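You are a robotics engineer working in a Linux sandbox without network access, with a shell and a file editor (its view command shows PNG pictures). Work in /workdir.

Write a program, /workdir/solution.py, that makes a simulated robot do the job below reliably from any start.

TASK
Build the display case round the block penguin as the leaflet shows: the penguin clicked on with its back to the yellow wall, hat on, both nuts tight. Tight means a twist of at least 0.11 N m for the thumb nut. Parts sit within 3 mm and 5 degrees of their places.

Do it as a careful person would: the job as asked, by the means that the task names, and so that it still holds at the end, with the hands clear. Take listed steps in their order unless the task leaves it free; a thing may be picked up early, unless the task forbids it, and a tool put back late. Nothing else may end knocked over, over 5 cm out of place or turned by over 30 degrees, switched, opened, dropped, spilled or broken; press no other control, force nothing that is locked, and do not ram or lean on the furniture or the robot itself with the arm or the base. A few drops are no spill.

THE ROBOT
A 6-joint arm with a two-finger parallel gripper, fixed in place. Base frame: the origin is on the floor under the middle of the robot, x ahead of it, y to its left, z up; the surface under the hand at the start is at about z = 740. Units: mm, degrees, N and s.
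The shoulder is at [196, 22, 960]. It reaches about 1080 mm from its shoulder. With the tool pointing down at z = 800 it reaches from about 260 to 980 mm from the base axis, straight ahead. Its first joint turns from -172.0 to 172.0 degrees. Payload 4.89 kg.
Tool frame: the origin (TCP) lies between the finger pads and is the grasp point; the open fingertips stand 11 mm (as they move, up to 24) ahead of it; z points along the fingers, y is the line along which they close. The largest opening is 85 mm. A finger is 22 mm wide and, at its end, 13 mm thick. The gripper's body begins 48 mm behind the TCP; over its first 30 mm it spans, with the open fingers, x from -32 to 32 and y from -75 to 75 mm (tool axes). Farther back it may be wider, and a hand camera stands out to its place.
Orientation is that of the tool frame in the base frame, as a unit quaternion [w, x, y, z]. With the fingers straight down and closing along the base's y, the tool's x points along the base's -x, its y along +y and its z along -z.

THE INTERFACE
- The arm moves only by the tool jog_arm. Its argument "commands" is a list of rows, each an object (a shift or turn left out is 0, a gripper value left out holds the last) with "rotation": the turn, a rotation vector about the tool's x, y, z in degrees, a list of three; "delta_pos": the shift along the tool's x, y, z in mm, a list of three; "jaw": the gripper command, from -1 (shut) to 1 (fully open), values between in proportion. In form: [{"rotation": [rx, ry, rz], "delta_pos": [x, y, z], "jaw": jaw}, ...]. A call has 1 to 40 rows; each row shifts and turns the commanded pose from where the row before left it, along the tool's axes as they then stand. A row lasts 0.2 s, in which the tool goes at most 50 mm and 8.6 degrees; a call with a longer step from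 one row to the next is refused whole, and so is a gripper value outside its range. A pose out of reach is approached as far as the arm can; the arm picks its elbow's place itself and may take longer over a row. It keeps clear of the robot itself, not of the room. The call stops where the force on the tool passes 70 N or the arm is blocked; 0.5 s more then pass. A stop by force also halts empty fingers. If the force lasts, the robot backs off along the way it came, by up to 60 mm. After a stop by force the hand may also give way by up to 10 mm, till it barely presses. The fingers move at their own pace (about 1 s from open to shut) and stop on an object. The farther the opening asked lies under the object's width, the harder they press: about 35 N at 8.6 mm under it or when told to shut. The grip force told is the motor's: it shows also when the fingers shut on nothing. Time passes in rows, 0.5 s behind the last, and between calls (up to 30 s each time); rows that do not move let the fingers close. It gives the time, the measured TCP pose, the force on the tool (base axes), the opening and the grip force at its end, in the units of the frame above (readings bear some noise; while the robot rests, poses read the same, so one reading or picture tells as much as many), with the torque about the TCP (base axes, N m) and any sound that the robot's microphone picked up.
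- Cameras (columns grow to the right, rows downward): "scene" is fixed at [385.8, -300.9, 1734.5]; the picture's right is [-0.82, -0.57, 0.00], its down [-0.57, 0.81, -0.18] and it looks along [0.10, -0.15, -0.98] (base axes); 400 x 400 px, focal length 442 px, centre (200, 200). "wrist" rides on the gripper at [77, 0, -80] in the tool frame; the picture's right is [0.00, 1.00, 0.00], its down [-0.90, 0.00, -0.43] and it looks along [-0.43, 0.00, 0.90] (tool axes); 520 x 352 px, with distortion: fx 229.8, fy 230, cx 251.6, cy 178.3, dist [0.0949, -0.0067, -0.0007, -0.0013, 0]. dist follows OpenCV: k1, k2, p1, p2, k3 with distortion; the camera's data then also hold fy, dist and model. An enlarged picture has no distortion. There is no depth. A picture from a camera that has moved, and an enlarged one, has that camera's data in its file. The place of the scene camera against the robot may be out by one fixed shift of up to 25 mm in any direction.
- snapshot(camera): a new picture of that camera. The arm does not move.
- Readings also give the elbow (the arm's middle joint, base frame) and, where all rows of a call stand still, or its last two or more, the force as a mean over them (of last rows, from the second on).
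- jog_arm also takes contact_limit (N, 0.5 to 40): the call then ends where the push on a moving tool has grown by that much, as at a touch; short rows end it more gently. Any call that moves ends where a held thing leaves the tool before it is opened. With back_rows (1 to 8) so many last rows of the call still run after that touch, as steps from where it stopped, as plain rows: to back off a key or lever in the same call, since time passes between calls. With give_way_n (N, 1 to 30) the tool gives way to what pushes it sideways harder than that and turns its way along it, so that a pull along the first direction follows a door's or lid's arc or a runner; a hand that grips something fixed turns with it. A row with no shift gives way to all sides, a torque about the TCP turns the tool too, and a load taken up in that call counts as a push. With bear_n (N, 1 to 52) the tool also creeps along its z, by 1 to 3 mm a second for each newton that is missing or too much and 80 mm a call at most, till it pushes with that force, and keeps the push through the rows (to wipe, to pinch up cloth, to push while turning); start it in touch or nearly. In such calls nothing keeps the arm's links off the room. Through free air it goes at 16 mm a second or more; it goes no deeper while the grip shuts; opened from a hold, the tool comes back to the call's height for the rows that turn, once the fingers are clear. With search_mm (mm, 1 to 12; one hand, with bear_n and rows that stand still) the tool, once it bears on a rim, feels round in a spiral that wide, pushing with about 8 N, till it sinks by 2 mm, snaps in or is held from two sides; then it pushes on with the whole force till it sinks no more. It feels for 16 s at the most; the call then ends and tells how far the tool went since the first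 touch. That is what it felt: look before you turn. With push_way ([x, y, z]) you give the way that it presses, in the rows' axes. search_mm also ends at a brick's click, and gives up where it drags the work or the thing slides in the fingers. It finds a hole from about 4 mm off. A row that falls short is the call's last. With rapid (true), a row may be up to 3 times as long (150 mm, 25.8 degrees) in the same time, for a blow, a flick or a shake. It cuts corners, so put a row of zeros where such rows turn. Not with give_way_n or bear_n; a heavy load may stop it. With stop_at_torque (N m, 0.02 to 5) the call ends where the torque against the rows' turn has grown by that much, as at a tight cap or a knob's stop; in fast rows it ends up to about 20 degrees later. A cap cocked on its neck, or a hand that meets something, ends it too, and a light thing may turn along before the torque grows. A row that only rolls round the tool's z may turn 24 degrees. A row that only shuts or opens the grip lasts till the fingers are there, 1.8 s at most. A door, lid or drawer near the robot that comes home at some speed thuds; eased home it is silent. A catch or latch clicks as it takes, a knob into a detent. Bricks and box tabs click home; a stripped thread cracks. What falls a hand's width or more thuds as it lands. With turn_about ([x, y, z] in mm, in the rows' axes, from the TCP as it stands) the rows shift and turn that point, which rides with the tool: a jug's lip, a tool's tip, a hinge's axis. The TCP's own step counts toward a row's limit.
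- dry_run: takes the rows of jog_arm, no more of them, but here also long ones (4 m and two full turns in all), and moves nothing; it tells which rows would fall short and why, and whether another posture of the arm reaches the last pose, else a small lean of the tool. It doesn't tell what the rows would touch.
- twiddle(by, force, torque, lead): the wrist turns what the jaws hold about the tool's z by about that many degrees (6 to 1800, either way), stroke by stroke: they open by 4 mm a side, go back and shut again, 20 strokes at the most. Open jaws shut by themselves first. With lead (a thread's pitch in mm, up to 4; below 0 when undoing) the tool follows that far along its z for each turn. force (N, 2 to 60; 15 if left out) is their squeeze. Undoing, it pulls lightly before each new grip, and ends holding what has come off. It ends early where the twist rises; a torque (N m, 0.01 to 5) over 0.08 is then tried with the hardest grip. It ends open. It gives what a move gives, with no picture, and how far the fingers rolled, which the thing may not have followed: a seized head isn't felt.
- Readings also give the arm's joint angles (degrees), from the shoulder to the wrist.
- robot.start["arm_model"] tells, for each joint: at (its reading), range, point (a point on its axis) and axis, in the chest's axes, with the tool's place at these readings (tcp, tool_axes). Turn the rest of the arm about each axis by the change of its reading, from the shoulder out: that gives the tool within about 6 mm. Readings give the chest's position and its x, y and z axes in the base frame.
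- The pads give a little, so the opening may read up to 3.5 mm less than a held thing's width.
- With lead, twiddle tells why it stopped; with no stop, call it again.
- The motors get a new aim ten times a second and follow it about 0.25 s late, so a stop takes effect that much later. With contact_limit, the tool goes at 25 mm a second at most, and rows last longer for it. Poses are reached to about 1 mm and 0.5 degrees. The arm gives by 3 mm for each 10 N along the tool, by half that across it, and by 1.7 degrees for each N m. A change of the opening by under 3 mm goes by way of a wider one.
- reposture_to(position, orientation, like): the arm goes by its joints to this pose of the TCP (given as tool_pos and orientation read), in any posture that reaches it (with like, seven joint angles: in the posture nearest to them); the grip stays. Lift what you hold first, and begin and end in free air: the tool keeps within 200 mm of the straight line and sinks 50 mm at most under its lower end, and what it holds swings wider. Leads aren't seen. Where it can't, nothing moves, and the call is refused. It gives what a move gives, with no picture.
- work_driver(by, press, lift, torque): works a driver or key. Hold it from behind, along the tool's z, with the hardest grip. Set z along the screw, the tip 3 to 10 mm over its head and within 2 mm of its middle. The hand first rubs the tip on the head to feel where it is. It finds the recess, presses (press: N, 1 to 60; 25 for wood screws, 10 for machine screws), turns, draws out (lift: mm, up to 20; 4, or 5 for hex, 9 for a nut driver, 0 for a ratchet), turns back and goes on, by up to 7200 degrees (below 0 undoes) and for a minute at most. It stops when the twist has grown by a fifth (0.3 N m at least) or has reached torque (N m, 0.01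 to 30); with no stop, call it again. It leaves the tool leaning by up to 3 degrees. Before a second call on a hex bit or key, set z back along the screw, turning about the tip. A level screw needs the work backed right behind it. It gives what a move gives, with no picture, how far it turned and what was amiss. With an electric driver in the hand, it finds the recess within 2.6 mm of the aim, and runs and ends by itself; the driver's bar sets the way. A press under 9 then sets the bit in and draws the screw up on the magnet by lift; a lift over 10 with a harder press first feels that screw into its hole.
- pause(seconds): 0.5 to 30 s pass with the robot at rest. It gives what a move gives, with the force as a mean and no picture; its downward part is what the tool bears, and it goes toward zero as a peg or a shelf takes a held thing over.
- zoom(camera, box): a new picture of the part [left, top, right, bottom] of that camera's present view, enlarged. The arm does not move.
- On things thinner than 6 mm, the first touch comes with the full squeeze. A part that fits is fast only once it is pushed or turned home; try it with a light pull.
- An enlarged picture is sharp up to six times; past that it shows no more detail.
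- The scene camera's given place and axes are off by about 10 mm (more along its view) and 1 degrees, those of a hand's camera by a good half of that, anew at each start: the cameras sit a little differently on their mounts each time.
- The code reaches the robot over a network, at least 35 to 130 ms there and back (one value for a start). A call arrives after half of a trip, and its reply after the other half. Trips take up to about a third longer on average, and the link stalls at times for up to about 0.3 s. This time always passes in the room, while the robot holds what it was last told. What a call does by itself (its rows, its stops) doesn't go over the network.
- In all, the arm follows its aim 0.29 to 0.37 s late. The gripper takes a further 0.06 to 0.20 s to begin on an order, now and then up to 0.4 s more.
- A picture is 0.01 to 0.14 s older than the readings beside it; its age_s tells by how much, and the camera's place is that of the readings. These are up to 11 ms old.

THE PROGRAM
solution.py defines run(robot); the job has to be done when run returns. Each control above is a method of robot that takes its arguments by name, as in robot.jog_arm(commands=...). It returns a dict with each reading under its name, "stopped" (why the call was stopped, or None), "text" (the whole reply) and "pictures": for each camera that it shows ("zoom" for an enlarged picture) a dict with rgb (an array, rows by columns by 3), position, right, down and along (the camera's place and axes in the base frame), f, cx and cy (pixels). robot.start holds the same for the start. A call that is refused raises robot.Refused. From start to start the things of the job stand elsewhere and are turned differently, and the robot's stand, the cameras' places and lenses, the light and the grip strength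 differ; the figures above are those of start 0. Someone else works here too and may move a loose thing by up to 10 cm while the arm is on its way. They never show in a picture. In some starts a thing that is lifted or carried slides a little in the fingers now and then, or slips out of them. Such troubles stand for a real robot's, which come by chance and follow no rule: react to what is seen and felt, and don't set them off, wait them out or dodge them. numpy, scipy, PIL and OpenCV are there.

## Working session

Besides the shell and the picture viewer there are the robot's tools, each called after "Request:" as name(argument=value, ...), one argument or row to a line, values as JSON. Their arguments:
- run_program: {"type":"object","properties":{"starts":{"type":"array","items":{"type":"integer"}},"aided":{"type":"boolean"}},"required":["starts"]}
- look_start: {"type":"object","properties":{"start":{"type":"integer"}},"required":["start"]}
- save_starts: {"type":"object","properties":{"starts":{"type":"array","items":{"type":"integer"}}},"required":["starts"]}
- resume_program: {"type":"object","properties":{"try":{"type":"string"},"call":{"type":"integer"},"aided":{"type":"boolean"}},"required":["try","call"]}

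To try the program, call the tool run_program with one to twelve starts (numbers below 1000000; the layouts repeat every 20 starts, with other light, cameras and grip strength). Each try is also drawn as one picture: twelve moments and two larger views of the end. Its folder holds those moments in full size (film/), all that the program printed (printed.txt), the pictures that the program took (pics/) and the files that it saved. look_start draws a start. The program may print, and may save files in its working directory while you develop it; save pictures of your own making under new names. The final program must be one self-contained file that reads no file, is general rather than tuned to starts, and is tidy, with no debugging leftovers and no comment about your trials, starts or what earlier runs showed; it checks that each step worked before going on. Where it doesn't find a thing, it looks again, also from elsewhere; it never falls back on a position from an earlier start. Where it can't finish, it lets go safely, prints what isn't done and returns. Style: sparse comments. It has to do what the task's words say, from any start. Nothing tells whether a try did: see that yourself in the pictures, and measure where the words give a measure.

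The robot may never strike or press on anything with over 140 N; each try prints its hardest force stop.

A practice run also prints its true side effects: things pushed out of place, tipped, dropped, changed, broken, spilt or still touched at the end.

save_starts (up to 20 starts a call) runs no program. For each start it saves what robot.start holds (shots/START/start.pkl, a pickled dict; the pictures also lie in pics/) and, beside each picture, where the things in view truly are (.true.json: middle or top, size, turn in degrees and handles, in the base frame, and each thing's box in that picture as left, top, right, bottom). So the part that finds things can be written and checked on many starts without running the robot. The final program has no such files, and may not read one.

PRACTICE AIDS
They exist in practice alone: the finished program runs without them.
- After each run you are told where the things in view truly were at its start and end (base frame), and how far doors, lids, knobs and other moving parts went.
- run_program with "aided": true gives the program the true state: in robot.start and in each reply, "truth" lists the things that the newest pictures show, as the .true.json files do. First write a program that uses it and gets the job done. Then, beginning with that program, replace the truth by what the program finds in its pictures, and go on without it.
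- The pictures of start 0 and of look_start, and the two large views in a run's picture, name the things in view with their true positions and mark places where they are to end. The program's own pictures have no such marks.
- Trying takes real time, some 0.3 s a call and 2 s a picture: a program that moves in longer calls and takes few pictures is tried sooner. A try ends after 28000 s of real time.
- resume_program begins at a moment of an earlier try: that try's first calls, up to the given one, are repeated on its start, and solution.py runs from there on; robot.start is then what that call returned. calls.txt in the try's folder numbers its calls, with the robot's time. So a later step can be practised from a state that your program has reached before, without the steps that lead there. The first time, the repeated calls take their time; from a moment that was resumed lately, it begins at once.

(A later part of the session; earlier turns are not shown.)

Request:
run_program(
  starts=[12,13,14,15,16,17],
  aided=true,
)

```text
start 12: the program ran to its end; ended at 842 s after 315 calls; force stops 0; side effects: case penguin on the floor; picture: runs/032_start12/film.png
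truly, at the start (base frame, mm): case plinth middle [557.0, -423.0, 815.0], turned 43.0 degrees; corner post middle [391.0, -546.0, 798.0], turned -135.0 degrees; corner post middle [342.0, -595.0, 798.0], turned -135.0 degrees; acrylic pane middle [659.0, -262.0, 797.0], turned -135.0 degrees; acrylic pane middle [698.0, -300.0, 797.0], turned -135.0 degrees; acrylic pane middle [737.0, -339.0, 797.0], turned -135.0 degrees; case lid middle [643.0, -568.0, 761.0], turned 64.0 degrees; block penguin middle [294.0, -536.0, 782.0], turned -143.0 degrees; red bobble hat middle [722.0, -203.0, 760.0], turned 8.0 degrees; thumb nut middle [711.0, -423.0, 755.0], turned -78.0 degrees; thumb nut middle [778.0, -243.0, 755.0], turned -164.0 degrees; folded yellow t-shirt middle [223.0, -795.0, 771.0], turned -134.0 degrees; folded yellow t-shirt middle [233.0, -799.0, 750.0], turned -136.0 degrees
truly, at the end (base frame, mm): case plinth middle [557.0, -423.0, 815.0], turned 43.0 degrees; corner post middle [391.0, -546.0, 798.0], turned -135.0 degrees; corner post middle [342.0, -595.0, 798.0], turned -135.0 degrees; acrylic pane middle [659.0, -262.0, 797.0], turned -135.0 degrees; acrylic pane middle [698.0, -300.0, 797.0], turned -135.0 degrees; acrylic pane middle [737.0, -339.0, 797.0], turned -135.0 degrees; case lid middle [643.0, -568.0, 761.0], turned 64.0 degrees; block penguin middle [-197.0, -353.0, 20.0], turned 66.0 degrees; red bobble hat middle [722.0, -203.0, 760.0], turned 8.0 degrees; thumb nut middle [711.0, -423.0, 755.0], turned -78.0 degrees; thumb nut middle [778.0, -243.0, 755.0], turned -164.0 degrees; case work board middle [596.0, -480.0, 754.0], turned -135.0 degrees
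penguin: TEST DROP
penguin: the penguin cannot be grasped
penguin: the penguin cannot be grasped
penguin: the penguin cannot be grasped
penguin: the penguin cannot be grasped
STUCK the penguin was not found
Not done: ['penguin', 'hat', 'left post', 'right post', 'left pane', 'right pane', 'front pane', 'lid', 'left nut', 'right nut']
cpu 410 wall 1189 pics 103

start 13: the program ran to its end; ended at 770 s after 291 calls; force stops 0; side effects: none; picture: runs/032_start13/film.png
truly, at the start (base frame, mm): case plinth middle [584.0, -408.0, 815.0], turned -136.0 degrees; corner post middle [416.0, -507.0, 798.0], turned -136.0 degrees; corner post middle [365.0, -555.0, 798.0], turned -136.0 degrees; acrylic pane middle [692.0, -231.0, 797.0], turned -136.0 degrees; acrylic pane middle [730.0, -271.0, 797.0], turned -136.0 degrees; acrylic pane middle [768.0, -311.0, 797.0], turned -136.0 degrees; case lid middle [547.0, -641.0, 761.0], turned -151.0 degrees; block penguin middle [683.0, -566.0, 786.0], turned -86.0 degrees; red bobble hat middle [759.0, -181.0, 760.0], turned -43.0 degrees; thumb nut middle [712.0, -455.0, 755.0], turned -151.0 degrees; thumb nut middle [619.0, -238.0, 755.0], turned -88.0 degrees
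truly, at the end (base frame, mm): case plinth middle [584.0, -408.0, 815.0], turned -136.0 degrees; corner post middle [416.0, -507.0, 798.0], turned -136.0 degrees; corner post middle [365.0, -555.0, 798.0], turned -136.0 degrees; acrylic pane middle [692.0, -231.0, 797.0], turned -136.0 degrees; acrylic pane middle [730.0, -271.0, 797.0], turned -136.0 degrees; acrylic pane middle [768.0, -311.0, 797.0], turned -136.0 degrees; case lid middle [547.0, -641.0, 761.0], turned -151.0 degrees; block penguin middle [768.0, -541.0, 766.0], turned -111.0 degrees; red bobble hat middle [759.0, -181.0, 760.0], turned -43.0 degrees; thumb nut middle [712.0, -455.0, 755.0], turned -151.0 degrees; thumb nut middle [619.0, -238.0, 755.0], turned -88.0 degrees; case work board middle [622.0, -448.0, 754.0], turned -136.0 degrees; case leaflet middle [889.0, -609.0, 873.0], turned -138.0 degrees
penguin: TEST DROP
penguin: the penguin cannot be grasped
penguin: the penguin cannot be grasped
penguin: the penguin cannot be grasped
penguin: the penguin cannot be grasped
penguin: the penguin cannot be grasped
penguin: the penguin cannot be grasped
penguin: the penguin cannot be grasped
penguin: the penguin cannot be grasped
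penguin: the penguin cannot be grasped
penguin: the penguin cannot be grasped
penguin: the penguin cannot be grasped
STUCK the penguin could not be fitted
Not done: ['penguin', 'hat', 'left post', 'right post', 'left pane', 'right pane', 'front pane', 'lid', 'left nut', 'right nut']
cpu 375 wall 1153 pics 95

start 14: the program ran to its end; ended at 2282 s after 917 calls; force stops 0; side effects: case post1 was dropped, not set down; case lid was dropped, not set down; case penguin was dropped, not set down; picture: runs/032_start14/film.png
truly, at the start (base frame, mm): case plinth middle [474.0, -526.0, 815.0], turned 149.0 degrees; corner post middle [244.0, -470.0, 798.0], turned -135.0 degrees; corner post middle [194.0, -520.0, 798.0], turned -135.0 degrees; acrylic pane middle [514.0, -189.0, 797.0], turned -135.0 degrees; acrylic pane middle [553.0, -227.0, 797.0], turned -135.0 degrees; acrylic pane middle [591.0, -266.0, 797.0], turned -135.0 degrees; case lid middle [310.0, -657.0, 761.0], turned 155.0 degrees; block penguin middle [352.0, -308.0, 786.0], turned 144.0 degrees; red bobble hat middle [537.0, -354.0, 760.0], turned 131.0 degrees; thumb nut middle [294.0, -365.0, 755.0], turned 38.0 degrees; thumb nut middle [671.0, -378.0, 755.0], turned 62.0 degrees; case work board middle [449.0, -407.0, 754.0], turned -135.0 degrees
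truly, at the end (base frame, mm): case plinth middle [474.0, -526.0, 815.0], turned 149.0 degrees; corner post middle [537.0, -510.0, 818.0], turned 59.0 degrees; corner post middle [459.0, -462.0, 818.0], turned -32.0 degrees; acrylic pane middle [498.0, -487.0, 817.0], turned -31.0 degrees; acrylic pane middle [435.0, -502.0, 817.0], turned -121.0 degrees; acrylic pane middle [513.0, -549.0, 817.0], turned -121.0 degrees; case lid middle [474.0, -526.0, 881.0], turned 58.0 degrees; block penguin middle [476.0, -522.0, 811.0], turned 149.0 degrees; thumb nut middle [537.0, -510.0, 880.0], turned -31.0 degrees; case leaflet middle [701.0, -605.0, 873.0], turned -129.0 degrees; case work board middle [449.0, -407.0, 754.0], turned -135.0 degrees
penguin: TEST DROP
hat: the hat is not seen where it was
hat: TEST DROP
left post: TEST DROP
left pane: TEST DROP
left pane: the fingers missed the left pane
right pane: TEST DROP
front pane: TEST DROP
lid: TEST DROP
left nut: TEST DROP
Not done: ['right nut']
cpu 491 wall 2470 pics 246

start 15: the program ran to its end; ended at 2053 s after 869 calls; force stops 0; side effects: none; picture: runs/032_start15/film.png
truly, at the start (base frame, mm): case plinth middle [420.0, -262.0, 815.0], turned -136.0 degrees; corner post middle [253.0, -362.0, 798.0], turned -136.0 degrees; corner post middle [203.0, -411.0, 798.0], turned -136.0 degrees; acrylic pane middle [525.0, -84.0, 797.0], turned -136.0 degrees; acrylic pane middle [564.0, -123.0, 797.0], turned -136.0 degrees; acrylic pane middle [602.0, -162.0, 797.0], turned -136.0 degrees; case lid middle [336.0, -531.0, 761.0], turned 49.0 degrees; block penguin middle [277.0, -313.0, 786.0], turned 141.0 degrees; red bobble hat middle [661.0, -332.0, 758.0], turned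 -54.0 degrees; thumb nut middle [626.0, -276.0, 755.0], turned -24.0 degrees; thumb nut middle [500.0, -157.0, 755.0], turned -45.0 degrees; case work board middle [458.0, -301.0, 754.0], turned -136.0 degrees; folded yellow t-shirt middle [117.0, -618.0, 771.0], turned -134.0 degrees; folded yellow t-shirt middle [127.0, -623.0, 750.0], turned -136.0 degrees; case leaflet middle [693.0, -539.0, 873.0], turned -126.0 degrees
truly, at the end (base frame, mm): case plinth middle [419.0, -261.0, 815.0], turned -136.0 degrees; corner post middle [420.0, -196.0, 818.0], turned 136.0 degrees; corner post middle [354.0, -261.0, 818.0], turned -47.0 degrees; acrylic pane middle [387.0, -229.0, 817.0], turned -136.0 degrees; acrylic pane middle [452.0, -230.0, 817.0], turned -46.0 degrees; case lid middle [420.0, -261.0, 881.0], turned -135.0 degrees; thumb nut middle [626.0, -276.0, 755.0], turned -24.0 degrees; thumb nut middle [420.0, -196.0, 880.0], turned 107.0 degrees; case work board middle [458.0, -301.0, 754.0], turned -136.0 degrees
penguin: TEST DROP
hat: TEST DROP
left post: TEST DROP
left pane: TEST DROP
left pane: stopped in row 7: the held thing left the tool; the commanded pose is now the measured one
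right pane: TEST DROP
front pane: TEST DROP
front pane: the front pane would not lift
lid: TEST DROP
left nut: TEST DROP
Not done: ['right nut']
cpu 468 wall 2286 pics 242

start 16: the program ran to its end; ended at 708 s after 252 calls; force stops 0; side effects: case penguin is still touched; picture: runs/032_start16/film.png
truly, at the start (base frame, mm): case plinth middle [556.0, -363.0, 815.0], turned 128.0 degrees; corner post middle [306.0, -395.0, 798.0], turned -137.0 degrees; corner post middle [255.0, -442.0, 798.0], turned -137.0 degrees; acrylic pane middle [587.0, -124.0, 797.0], turned -137.0 degrees; acrylic pane middle [624.0, -164.0, 797.0], turned -137.0 degrees; acrylic pane middle [661.0, -205.0, 797.0], turned -137.0 degrees; case lid middle [367.0, -507.0, 761.0], turned 118.0 degrees; block penguin middle [340.0, -362.0, 786.0], turned -54.0 degrees; red bobble hat middle [355.0, -255.0, 757.0], turned -126.0 degrees; thumb nut middle [421.0, -290.0, 755.0], turned -62.0 degrees; thumb nut middle [480.0, -248.0, 755.0], turned -170.0 degrees; case work board middle [513.0, -339.0, 754.0], turned -137.0 degrees; case leaflet middle [631.0, -627.0, 873.0], turned -135.0 degrees; folded yellow t-shirt middle [152.0, -654.0, 771.0], turned -134.0 degrees; folded yellow t-shirt middle [162.0, -658.0, 750.0], turned -136.0 degrees
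truly, at the end (base frame, mm): case plinth middle [556.0, -363.0, 815.0], turned 128.0 degrees; corner post middle [306.0, -395.0, 798.0], turned -137.0 degrees; corner post middle [255.0, -442.0, 798.0], turned -137.0 degrees; acrylic pane middle [587.0, -124.0, 797.0], turned -137.0 degrees; acrylic pane middle [624.0, -164.0, 797.0], turned -137.0 degrees; acrylic pane middle [661.0, -205.0, 797.0], turned -137.0 degrees; case lid middle [367.0, -507.0, 761.0], turned 118.0 degrees; block penguin middle [151.0, -95.0, 79.0], turned -68.0 degrees; red bobble hat middle [355.0, -255.0, 757.0], turned -126.0 degrees; thumb nut middle [421.0, -290.0, 755.0], turned -62.0 degrees; thumb nut middle [480.0, -248.0, 755.0], turned -170.0 degrees; crumpled yellow t-shirt middle [1072.0, -328.0, 767.0]; case work board middle [513.0, -339.0, 754.0], turned -137.0 degrees; case leaflet middle [631.0, -627.0, 873.0], turned -135.0 degrees
penguin: TEST DROP
STUCK the penguin was not found
Not done: ['penguin', 'hat', 'left post', 'right post', 'left pane', 'right pane', 'front pane', 'lid', 'left nut', 'right nut']
cpu 336 wall 1163 pics 82

start 17: the program ran to its end; ended at 764 s after 262 calls; force stops 0; side effects: none; picture: runs/032_start17/film.png
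truly, at the start (base frame, mm): case plinth middle [531.0, -340.0, 815.0], turned -113.0 degrees; corner post middle [325.0, -408.0, 798.0], turned -133.0 degrees; corner post middle [277.0, -459.0, 798.0], turned -133.0 degrees; acrylic pane middle [585.0, -117.0, 797.0], turned -133.0 degrees; acrylic pane middle [625.0, -154.0, 797.0], turned -133.0 degrees; acrylic pane middle [665.0, -192.0, 797.0], turned -133.0 degrees; case lid middle [473.0, -518.0, 761.0], turned 156.0 degrees; block penguin middle [607.0, -433.0, 786.0], turned 46.0 degrees; red bobble hat middle [489.0, -141.0, 758.0], turned 23.0 degrees; thumb nut middle [376.0, -366.0, 755.0], turned -44.0 degrees; thumb nut middle [605.0, -45.0, 755.0], turned -129.0 degrees; case work board middle [528.0, -337.0, 754.0], turned -133.0 degrees
truly, at the end (base frame, mm): case plinth middle [531.0, -340.0, 815.0], turned -113.0 degrees; corner post middle [325.0, -408.0, 798.0], turned -133.0 degrees; corner post middle [277.0, -459.0, 798.0], turned -133.0 degrees; acrylic pane middle [585.0, -117.0, 797.0], turned -133.0 degrees; acrylic pane middle [625.0, -154.0, 797.0], turned -133.0 degrees; acrylic pane middle [665.0, -192.0, 797.0], turned -133.0 degrees; case lid middle [473.0, -518.0, 761.0], turned 156.0 degrees; block penguin middle [663.0, -449.0, 760.0], turned 144.0 degrees; red bobble hat middle [489.0, -141.0, 758.0], turned 23.0 degrees; thumb nut middle [376.0, -366.0, 755.0], turned -44.0 degrees; thumb nut middle [605.0, -45.0, 755.0], turned -129.0 degrees; case work board middle [528.0, -337.0, 754.0], turned -133.0 degrees
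penguin: TEST DROP
STUCK the penguin was not found
Not done: ['penguin', 'hat', 'left post', 'right post', 'left pane', 'right pane', 'front pane', 'lid', 'left nut', 'right nut']
cpu 385 wall 1157 pics 85
```

```bash
cd /workdir && ls && wc -l src/*.py && cat mk.sh && ls runs | tail -20
```

```text
base.py
dbg.py
dev.py
e1.py
e10.py
e11.py
e12.py
e13.py
e14.py
e2.py
e20.py
e21.py
e22.py
e23.py
e24.py
e25.py
e26.py
e27.py
e28.py
e29.py
e3.py
e30.py
e31.py
e32.py
e4.py
e5.py
e6.py
e7.py
e8.py
e8a.txt
e9.py
ed.py
ed_post.txt
edit.py
eh.py
es.py
g1.py
g2.py
g3.py
g4.py
log.txt
m.py
mk.sh
mount0.pkl
o1.txt
o2.txt
pics
runs
s2.sh
sh.py
shots
sl.sh
sm.py
solution.py
src
src_019
src_023
src_026
src_028
src_old
start0
t1.py
t10.py
t11.py
t12.py
t13.py
t2.py
t3.py
t4.py
t5.py
t6.py
t7.py
t8.py
t9.py
t_boards.py
t_common.py
t_j.py
t_setup.py
tab.py
truth.py
v
  161 src/a_geom.py
  106 src/b_models.py
  186 src/c_fit.py
  192 src/d_find.py
  150 src/e_arm.py
  409 src/f_bench.py
  497 src/g_job.py
 1701 total
cd /workdir; cat src/[a-g]_*.py "$@" > solution.py; python3 -m pyflakes solution.py 2>/dev/null; python3 -c "compile(open('solution.py').read(),'s','exec')"
029_start37
029_start38
030_start39
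030_start40
030_start41
030_start42
030_start43
030_start44
031_start10
031_start11
031_start6
031_start7
031_start8
031_start9
032_start12
032_start13
032_start14
032_start15
032_start16
032_start17
```

```bash
cd /workdir && cat src/a_geom.py src/b_models.py src/c_fit.py
```

```text
"""Builds the display case round the block penguin.

Every part is a model of convex solids. The models are found in the wrist camera's pictures by
colour, fitted to their edges, and used again to keep the hand clear of its surroundings.
"""
import contextlib
import copy
import functools
import itertools

import cv2
import numpy as np
from scipy import ndimage
from scipy.spatial import ConvexHull
from scipy.spatial.transform import Rotation


# ---------------------------------------------------------------- geometry

def rot(v):
    return Rotation.from_rotvec(v, degrees=True).as_matrix()


def rotvec(R):
    return Rotation.from_matrix(R[:3, :3]).as_rotvec(degrees=True)


def frame(p=(0, 0, 0), R=None):
    T = np.eye(4)
    T[:3, 3] = p
    if R is not None:
        T[:3, :3] = R
    return T


def shift(x=0.0, y=0.0, z=0.0):
    return frame((x, y, z))


def turn(x=0.0, y=0.0, z=0.0):
    return frame(R=rot([x, y, z]))


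def inv(T):
    return frame(-T[:3, :3].T @ T[:3, 3], T[:3, :3].T)


def apply(T, P):
    return np.asarray(P, float) @ T[:3, :3].T + T[:3, 3]


def unit(v):
    return v / np.maximum(np.linalg.norm(v, axis=-1, keepdims=True), 1e-9)


def wrap(a, period=360.0):
    return (a + period / 2) % period - period / 2


def yaw_of(T):
    return np.degrees(np.arctan2(T[1, 0], T[0, 0]))


def tilt_of(T):
    return np.degrees(np.arccos(np.clip(abs(T[2, 2]), 0, 1)))


def gap(A, B):
    return np.linalg.norm(A[:3, 3] - B[:3, 3])


def lattice(xs, ys):
    return np.stack(np.broadcast_arrays(np.asarray(xs)[None], np.asarray(ys)[:, None], 0.0), -1)


class Solid:
    """A convex piece of one colour."""

    def __init__(self, points, colour, creases=False, edges=True):
        self.points, self.colour, self.creases = np.asarray(points, float), colour, creases
        hull = ConvexHull(self.points)
        eq = hull.equations
        self.planes = eq[np.unique(eq.round(5), axis=0, return_index=True)[1]]
        self.facets = self.points[hull.simplices], eq[:, :3]
        self.edges = [(*self.points[np.delete(hull.simplices[i], k)], eq[i, :3], eq[j, :3])
                      for i in range(len(eq)) for k, j in enumerate(hull.neighbors[i])
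                      if edges and i < j and eq[i, :3] @ eq[j, :3] < 0.9999]


def box(x, y, z, colour=None, bevel=0.0, **options):
    x, y, z = [(-s, s) if np.isscalar(s) else sorted(s) for s in (x, y, z)]
    points = [(a, b, c) for a in x for b in y for c in (z[0], z[1] - bevel)]
    if bevel:
        points += [(a, b, z[1]) for a in (x[0] + bevel, x[1] - bevel) for b in (y[0] + bevel, y[1] - bevel)]
    return Solid(points, colour, **options)


def lathe(x, y, profile, colour, sides=24, **options):
    angles = np.arange(sides) * 2 * np.pi / sides
    return Solid([(x + r * np.cos(a), y + r * np.sin(a), z) for r, z in profile for a in angles], colour, **options)


class Model:
    def __init__(self, solids, step=2.0):
        self.solids = solids
        self.planes = np.vstack([s.planes for s in solids])
        self.starts = np.cumsum([0] + [len(s.planes) for s in solids[:-1]])
        self.colours = np.array([s.colour for s in solids])
        self.corners = np.vstack([s.points for s in solids])
        self.half = np.ptp(self.corners, axis=0) / 2
        self.centre = self.corners.min(0) + self.half
        self.radius = np.linalg.norm(self.corners - self.centre, axis=1).max()
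        rows = []
        for i, s in enumerate(solids):
            for a, b, n1, n2 in s.edges:
                length = np.linalg.norm(b - a)
                count = int(np.clip(length / step + 0.53, 1, 30))
                if length > 0.45:
                    rows += [(*(a + (b - a) * (k + 0.5) / count), *(b - a) / length, *n1, *n2, i, s.creases)
                             for k in range(count)]
        rows = np.array(rows).reshape(-1, 14)
        own = rows[:, 12].astype(int)
        merged = (self.depth(rows[:, :3]) < 0.02) & (self.colours == self.colours[own][:, None])
        self.samples = rows[merged.sum(1) < 2]

    @functools.cache
    def surface(self, spacing):
        """Points spread over the outside, with the normal and the colour at each."""
        rng = np.random.default_rng(0)
        points, normals, colours = [], [], []
        for s in self.solids:
            corners, facing = s.facets
            area = np.linalg.norm(np.cross(corners[:, 1] - corners[:, 0], corners[:, 2] - corners[:, 0]), axis=1) / 2
            count = int(area.sum() / spacing ** 2) + 1
            which = np.searchsorted(np.cumsum(area), (np.arange(count) + 0.5) / count * area.sum())
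            points.append((corners[which] * rng.dirichlet([1, 1, 1], count)[..., None]).sum(1))
            normals.append(facing[which])
            colours += [s.colour] * count
        points, normals = np.vstack(points), np.vstack(normals)
        outside = self.depth(points + 0.1 * normals).min(1) > 0
        return points[outside], normals[outside], np.array(colours)[outside]

    def skin(self):
        """Points along the edges and over the faces, for clearance checks."""
        along = [np.linspace(a, b, int(np.linalg.norm(b - a) / 4) + 2) for s in self.solids for a, b, _, _ in s.edges]
        return np.vstack(along + [self.surface(7.0)[0]])

    def depth(self, P):
        """Signed distance (a lower bound) from each point to each solid."""
        return np.maximum.reduceat(P @ self.planes[:, :3].T + self.planes[:, 3], self.starts, axis=1)

    def cast(self, eye, P, grow=0.0):
        """Where the rays from eye to P (0 to 1) enter each solid; inf where they miss."""
        start = self.planes[:, :3] @ eye + self.planes[:, 3] - grow
        rate = (P - eye) @ self.planes[:, :3].T
        rate[np.abs(rate) < 1e-9] = 1e-9
        t = -start / rate
        enter = np.maximum.reduceat(np.where(rate < 0, t, 0), self.starts, axis=1)
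        leave = np.minimum.reduceat(np.where(rate > 0, t, np.inf), self.starts, axis=1)
        return np.where(enter < leave, enter, np.inf)


# ---------------------------------------------------------------- the parts

RGB = dict(dark=(45, 45, 48), floor=(150, 150, 148), metal=(150, 152, 160), peg=(125, 127, 135), gold=(175, 135, 30),
           red=(150, 35, 35), white=(200, 200, 200), board=(175, 175, 175), wood=(165, 120, 80), pane=(150, 165, 175),
           hole=(25, 22, 20))


@functools.cache
def colour_step(front, behind):
    if not behind:
        return np.zeros(3)
    a, b = np.array(RGB[front], float), np.array(RGB[behind], float)
    d = a - b
    tint = d - d.mean()
    if np.linalg.norm(tint) > 45 and min(a.max(), b.max()) > 100:
        return unit(tint)
    return unit(d) if np.linalg.norm(d) > 110 else np.zeros(3)


def post_solids(x=0.0, y=0.0, z=0.0):
    return [box((x + a * 2.13, x + a * 8.9), (y + b * 2.13, y + b * 8.9), (z, z + 100), 'metal', creases=True)
            for a in (-1, 1) for b in (-1, 1)] + [
        box((x - 5.42, x + 5.42), (y - 5.42, y + 5.42), (z, z + 99.99), 'metal', creases=True)]


def rod(x, y, top):
    return lathe(x, y, [(2.4, BASE), (2.4, top - 1.5), (1.4, top)], 'metal', 12, creases=True)


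# The plinth's origin is the middle of its underside; the yellow wall is on its +y side.
CORNER, BASE, FLOOR, POST_TOP, ROD_TOP = 46.0, 20.0, 24.0, 120.0, 135.4
HEAD, PEG, LID_THICK, LID_TOP = 66.0, 9.5, 5.0, 125.0
PLINTH = Model([box(61.7, 61.7, (0, BASE), 'dark', 0.6), box(44, 36.6, (BASE, FLOOR), 'floor'),
                box(36.6, 44, (BASE, FLOOR - 0.01), 'floor'),
                box(7.75, 7.75, (FLOOR, FLOOR + PEG), 'peg', 1.3, creases=True),
                box(40, (CORNER - 1.5, CORNER + 1.5), (BASE, 119), 'gold')]
               + [s for x in (-CORNER, CORNER)
                  for s in (*post_solids(x, CORNER, BASE), rod(x, CORNER, 126), rod(x, -CORNER, ROD_TOP))], 2.5)
PENGUIN = Model([box(24.6, 16.5, (0, 42.6), 'dark'), box(16.5, 16.5, (41, HEAD + 0.5), 'dark'),
                 box(7.75, 7.75, (HEAD + 0.5, 75.8), 'peg', 1.3), box(8.6, (-24.1, -16.5), (47.5, 53.6), 'gold'),
                 box(15.5, (-16.6, -16.5), (6, 40), 'white', edges=False)]
                + [s for a in (-1, 1) for s in (box((a * 7.3, a * 24.6), (-24.1, -16.5), (0, 5.5), 'gold'),
                                                box((a * 24, a * 32.6), 8, (18, 37.2), 'dark'))], 1.5)
HAT = Model([box(16.5, 16.5, (0, 18), 'red'), box(8.6, 8.6, (18, 24), 'white')], 1.0)
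POST = Model(post_solids(), 1.5)
PANE = Model([box(40, 1.5, (0, 99), 'pane', creases=True)], 0.3)
LID = Model([box(58, 58, (0, LID_THICK), 'dark'), lathe(0, 0, [(12.9, LID_THICK), (12.9, 25)], 'dark', edges=False),
             lathe(0, 0, [(13, 25), (13, 26), (12, 27)], 'gold')])
CLOSED = Model(PLINTH.solids + [Solid(s.points + [0, 0, POST_TOP], s.colour) for s in LID.solids], 2.5)
NUT = Model([lathe(0, 0, [(11.2, 4), (11.2, 14)], 'gold', 32),
             lathe(0, 0, [(5.6, 0), (5.6, 4)], 'gold', creases=True),
             lathe(0, 0, [(2.6, -0.05), (2.6, 14.05)], 'hole', creases=True)], 1.0)

# The work board's origin is the middle of its top; +y points away from the robot, to the leaflet.
BOARD_THICK, BOARD_HALF, RACK_HEIGHT = 8.0, np.array([300.0, 155.0]), 20.0
SLOTS, PINS = [(-200, 0), (-200, -55), (-200, -110)], [(190, -100), (260, -100)]
RACKS = Model([box((x - 44.8, x + 44.8), (y + s * 2.4, y + s * 11.8), (0, RACK_HEIGHT), 'wood')
               for x, y in SLOTS for s in (-1, 1)]
              + [lathe(x, y, [(2.4, 0), (2.4, RACK_HEIGHT)], 'metal', 6, edges=False) for x, y in PINS], 3.0)
BOARD = Model([box(*BOARD_HALF, (-BOARD_THICK, 0), 'board')] + RACKS.solids, 6.0)
PATCH = Model([box(60, 60, (0, 18), 'metal', creases=True)], 6.0)
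KEEP_OUT = Model([box(2000, 2000, (-100, -BOARD_THICK)), box(*BOARD_HALF, (-BOARD_THICK, 0)),
                  box((345, 700), 400, (-BOARD_THICK, 45)),
                  Solid([(x, y, z) for x in (-340, 350) for y, z in ((180, -8), (315, 262), (450, 262), (450, -8))],
                        None)], 1e3)


def tip_reach(opening):
    """How far the fingertips stand ahead of the TCP."""
    return np.sqrt(57.0 ** 2 - (opening / 2 - 5.2) ** 2) - 32.3


@functools.cache
def hand_model(opening, with_camera=True):
    y, z = opening / 2, tip_reach(opening)
    solids = [box(32, 45, (-85, -48)), box(39, 42, (-260, -78))]
    if with_camera:
        solids += [box((62, 102), 18, (-112, -80)), box((30, 70), 5, (-112, -98)), box((-54, 0), 21, (-140, -81.5))]
    for s in (-1, 1):
        solids += [box(11, (s * y, s * (y + 7.5)), (z - 38, z)),
                   Solid([(a, s * (y + b), z - c) for a in (-11, 11)
                          for b, c in ((7, 4), (13.5, 4), (33, 45), (7, 45))], None),
                   box(14, (s * (y + 10), s * (y + 33)), (z - 58, z - 39)),
                   box(13.5, (s * 60, s * 75), (-95, -33), bevel=3),
                   Solid([(a, s * (b + c), d) for a in (-19.5, 19.5) for c in (-6, 6)
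                          for b, d in ((y + 7.5, z - 38), (y + 7.5, z - 46), (12.7, -78))], None)]
    return Model(solids, step=1e3)


WRIST = Model([box((-48, 160), 55, (-300, -190))], 1e3)


def clearance(model, T, things, enough=12.0):
    """A lower bound of the distance between the model and the things."""
    for other, U in things:
        for a, b, M in ((model, other, inv(T) @ U), (other, model, inv(U) @ T)):
            if enough < 0 or (np.abs(apply(M, b.centre) - a.centre) > a.half + b.radius + enough).any():
                break
            P = apply(M, b.skin)
            P = P[(np.abs(P - a.centre) < a.half + enough).all(1)]
            if not len(P):
                break
            enough = min(enough, a.depth(P).min())
    return enough


# ---------------------------------------------------------------- pictures and edge fitting

class View:
    """A wrist picture, with the hand's pose and the camera's corrected mount."""

    def __init__(self, picture, camera, opening):
        self.camera, self.opening = camera, opening
        self.rgb = np.asarray(picture['rgb'], np.float32)
        self.smooth = cv2.GaussianBlur(self.rgb, (0, 0), 0.7)
        self.f, self.c = picture['f'], np.array([picture['cx'], picture['cy']]) - 0.5
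        self.stated = stated_pose(picture)

    @property
    def hand(self):
        return self.stated @ inv(self.camera.on_hand)

    @property
    def pose(self):
        return self.stated @ self.camera.error

    @property
    def eye(self):
        return self.pose[:3, 3]

    def project(self, P):
        X = apply(inv(self.pose), P)
        return X[..., :2] / np.maximum(X[..., 2:], 1e-3) * self.f + self.c

    def rays(self, uv):
        d = (np.asarray(uv, float) - self.c) / self.f
        return np.concatenate([d, np.ones_like(d[..., :1])], -1) @ self.pose[:3, :3].T

    def on_plane(self, uv, z):
        d = self.rays(uv)
        return self.eye + d * (z - self.eye[2]) / d[..., 2:]

    def inside(self, uv, margin=2):
        h, w = self.rgb.shape[:2]
        return (uv.min(-1) > margin) & (uv[..., 0] < w - 1 - margin) & (uv[..., 1] < h - 1 - margin)

    def unhidden(self, P, others=()):
        free = np.ones(len(P), bool)
        for model, T in [(hand_model(round(self.opening), False), self.hand), *others]:
            free &= model.cast(apply(inv(T), self.eye), apply(inv(T), P), 0.6).min(1) > 1
        return free


def stated_pose(picture):
    u, _, vt = np.linalg.svd(np.array([picture['right'], picture['down'], picture['along']], float).T)
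    return frame(picture['position'], u @ vt)


def sample(image, uv):
    uv = uv.astype(np.float32)
    return cv2.remap(image, uv[..., 0], uv[..., 1], cv2.INTER_LINEAR, borderMode=cv2.BORDER_REPLICATE)


def visible_edges(model, T, view, others, ground):
    """Edge points to be seen: index, outward direction and the colour step (zero if unknown)."""
    eye = apply(inv(T), view.eye)
    S = model.samples
    ray = unit(S[:, :3] - eye)
    front1, front2 = (ray * S[:, 6:9]).sum(1) < 0, (ray * S[:, 9:12]).sum(1) < 0
    outline = front1 != front2
    crease = front1 & front2 & (S[:, 13] > 0) & ((S[:, 6:9] * S[:, 9:12]).sum(1) < 0.5)
    index = np.flatnonzero((outline | crease) & view.inside(view.project(apply(T, S[:, :3])), 4)
                           & (np.abs((ray * S[:, 3:6]).sum(1)) < 0.995))
    S, ray, outline = S[index], ray[index], outline[index]
    P, own = S[:, :3], S[:, 12].astype(int)
    out = unit(np.cross(ray, S[:, 3:6]))
    out *= np.sign((out * (S[:, 6:9] + S[:, 9:12])).sum(1) + 1e-9)[:, None]
    inner, outer = model.cast(eye, P - 0.03 * out), model.cast(eye, P + 0.03 * out)
    reach = np.linalg.norm(P - eye, axis=1)
    keep = np.isfinite(inner.min(1)) & (inner.argmin(1) == own) & ((outer.min(1) - 1) * reach > -0.8)
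    behind = np.where(np.isfinite(outer.min(1)), model.colours[outer.argmin(1)], ground or '')
    apart = (np.minimum(outer.min(1), 9) - 1) * reach > 1.5
    step = np.array([colour_step(a, b) for a, b in zip(model.colours[own], behind)]).reshape(-1, 3)
    step[~outline] = 0
    keep &= step.any(1) | ((S[:, 13] > 0) & (apart | ~outline)) | ((behind == '') & outline)
    keep &= view.unhidden(apply(T, P), others)
    return index[keep], out[keep], step[keep]


class Profiles:
    """The edge strength across each visible model edge, and how a change of pose moves it."""

    def __init__(self, model, T, view, reach, pivot, others, ground):
        self.index, out, step = visible_edges(model, T, view, others, ground)
        S = model.samples[self.index]
        to_camera = inv(view.pose) @ T
        X = apply(to_camera, S[:, :3])
        uv = view.project(apply(T, S[:, :3]))
        along = unit(view.project(apply(T, S[:, :3] + 0.1 * S[:, 3:6])) - uv)
        normal = along[:, ::-1] * [1, -1]
        normal *= np.sign(((view.project(apply(T, S[:, :3] + 0.1 * out)) - uv) * normal).sum(1))[:, None]
        self.pixel = X[:, 2] / view.f
        self.uv, self.normal = uv, normal
        g = np.c_[normal, -(normal * X[:, :2]).sum(1) / X[:, 2]]
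        h = g @ (to_camera @ pivot)[:3, :3]
        self.J = np.c_[h, np.radians(np.cross(apply(inv(pivot), S[:, :3]), h)), -g, -np.radians(np.cross(X, g))]
        self.offsets = np.linspace(-reach, reach, 81)
        if not len(S):
            self.strength = np.zeros((0, 81))
            return
        at = uv[:, None] + normal[:, None] * (self.offsets / self.pixel[:, None])[..., None]
        half = np.maximum(0.7, reach / 60 / self.pixel)[:, None, None] * normal[:, None]
        change = sum(sample(view.smooth, at - half + k * along[:, None])
                     - sample(view.smooth, at + half + k * along[:, None]) for k in (-2, 0, 2)) / 3
        known = step.any(1)[:, None]
        strength = np.where(known, np.maximum((change * step[:, None]).sum(2), 0), np.linalg.norm(change, axis=2))
        self.strength = strength * view.inside(at, 1)


class Fit:
    def __init__(self, T, share, count):
        """count model edge points, that share of the visible ones, lie on picture edges at the pose T."""
        self.T, self.share, self.count = T, share, count

    def good(self, share=0.6, count=25):
        return self.share >= share and self.count >= count

    def merit(self):
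        return self.share * self.count


def best_shift(J, strength, offsets, sigma):
    """The pose change that lays most edges on strong picture edges, by a shrinking random search."""
    rng = np.random.default_rng(0)
    cell = offsets[1] - offsets[0]
    score = strength / (0.5 * strength.max(1, keepdims=True) + 0.5 * strength + 5)
    rows = np.arange(len(J))
    pool, spread = np.zeros((1, 6)), np.minimum(sigma, 0.5 * offsets[-1] / (np.sqrt((J ** 2).mean(0)) + 1e-9))
    for width, count in ((5, 2500), (5, 800), (3, 800), (3, 600), (1, 500), (1, 400)):
        table = ndimage.uniform_filter1d(ndimage.maximum_filter1d(score, width, axis=1), 3, axis=1)
        table = np.pad(table, ((0, 0), (1, 1)))
        pool = np.vstack([pool, pool[rng.integers(len(pool), size=count)] + rng.normal(size=(count, 6)) * spread])
        at = np.clip(np.rint((pool @ J.T - offsets[0]) / cell).astype(int) + 1, 0, table.shape[1] - 1)
        total = table[rows, at].mean(1) - 0.002 * ((pool / sigma) ** 2).sum(1)
        pool, spread = pool[np.argsort(-total)[:12]], spread * 0.5
    return pool[0]


def nearest_peaks(strength, offsets, expected, width):
    left, mid, right = strength[:, :-2], strength[:, 1:-1], strength[:, 2:]
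    peak = (mid >= left) & (mid > right) & (mid > 3)
    where = offsets[1:-1] + (offsets[1] - offsets[0]) * 0.5 * (right - left) / np.maximum(2 * mid - left - right, 1e-6)
    merit = peak * mid * np.exp(-0.5 * ((where - expected[:, None]) / width[:, None]) ** 2)
    rows, k = np.arange(len(mid)), merit.argmax(1)
    return where[rows, k], np.where(merit[rows, k] > 0.05, mid[rows, k], 0)


def fit_edges(model, T, views, sigma, reach=3.0, pivot=np.eye(4), others=(), ground='board', calibrate=False):
    """Fits the model's pose to the pictures. sigma bounds shift and turn in the pivot's axes."""
    sigma = np.maximum(sigma, 1e-3)
    prior, camera, tight = T, views[0].camera, 0.25
    free = 12 if calibrate else 6
    weight0 = 1 / np.r_[sigma, 6, 6, 6, 1, 1, 1][:free] ** 2
    stages = [(reach, True)] * (reach > 1.6) + [(reach / 2.5, True)] * (reach > 5)
    stages += [(min(reach, 2.0), False), (1.2, False)]
    for span, search in stages:
        sets = [Profiles(model, T, v, span, pivot, others, ground) for v in views]
        J, strength, pixel = [np.concatenate([getattr(s, k) for s in sets]) for k in ('J', 'strength', 'pixel')]
        if len(J) < 8:
            return Fit(T, 0.0, 0)
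        offsets, J = sets[0].offsets, J[:, :free]
        D, E = inv(pivot) @ inv(T) @ prior @ pivot, inv(camera.error)
        home = np.r_[D[:3, 3], rotvec(D), E[:3, 3], rotvec(E)][:free]
        delta = np.zeros(free)
        if search and not calibrate:
            few = slice(None, None, len(J) // 500 + 1)
            delta[:6] = best_shift(J[few], strength[few], offsets, sigma)
        first = span / 2 if calibrate else max(span / 6, 0.4)
        for width in np.geomspace(first, tight if span < 2.1 else first / 2, 6):
            width = np.hypot(width, 0.4 * pixel)
            where, height = nearest_peaks(strength, offsets, J @ delta, 1.5 * width)
            miss = (where - J @ delta) / width
            w = height / (height + 12) / (1 + miss ** 2) ** 2 / (0.3 ** 2 + pixel ** 2)
            H = J.T @ (J * w[:, None]) + np.diag(weight0)
            delta = np.linalg.solve(H, J.T @ (w * where) + weight0 * home)
        T = T @ pivot @ frame(delta[:3], rot(delta[3:6])) @ inv(pivot)
        if calibrate:
            camera.error = camera.error @ frame(delta[6:9], rot(delta[9:]))
    hit = (height > 4) & (np.abs(where - J @ delta) < np.hypot(1.4 * tight, 0.7 * pixel))
    return Fit(T, hit.mean(), int(hit.sum()))
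```

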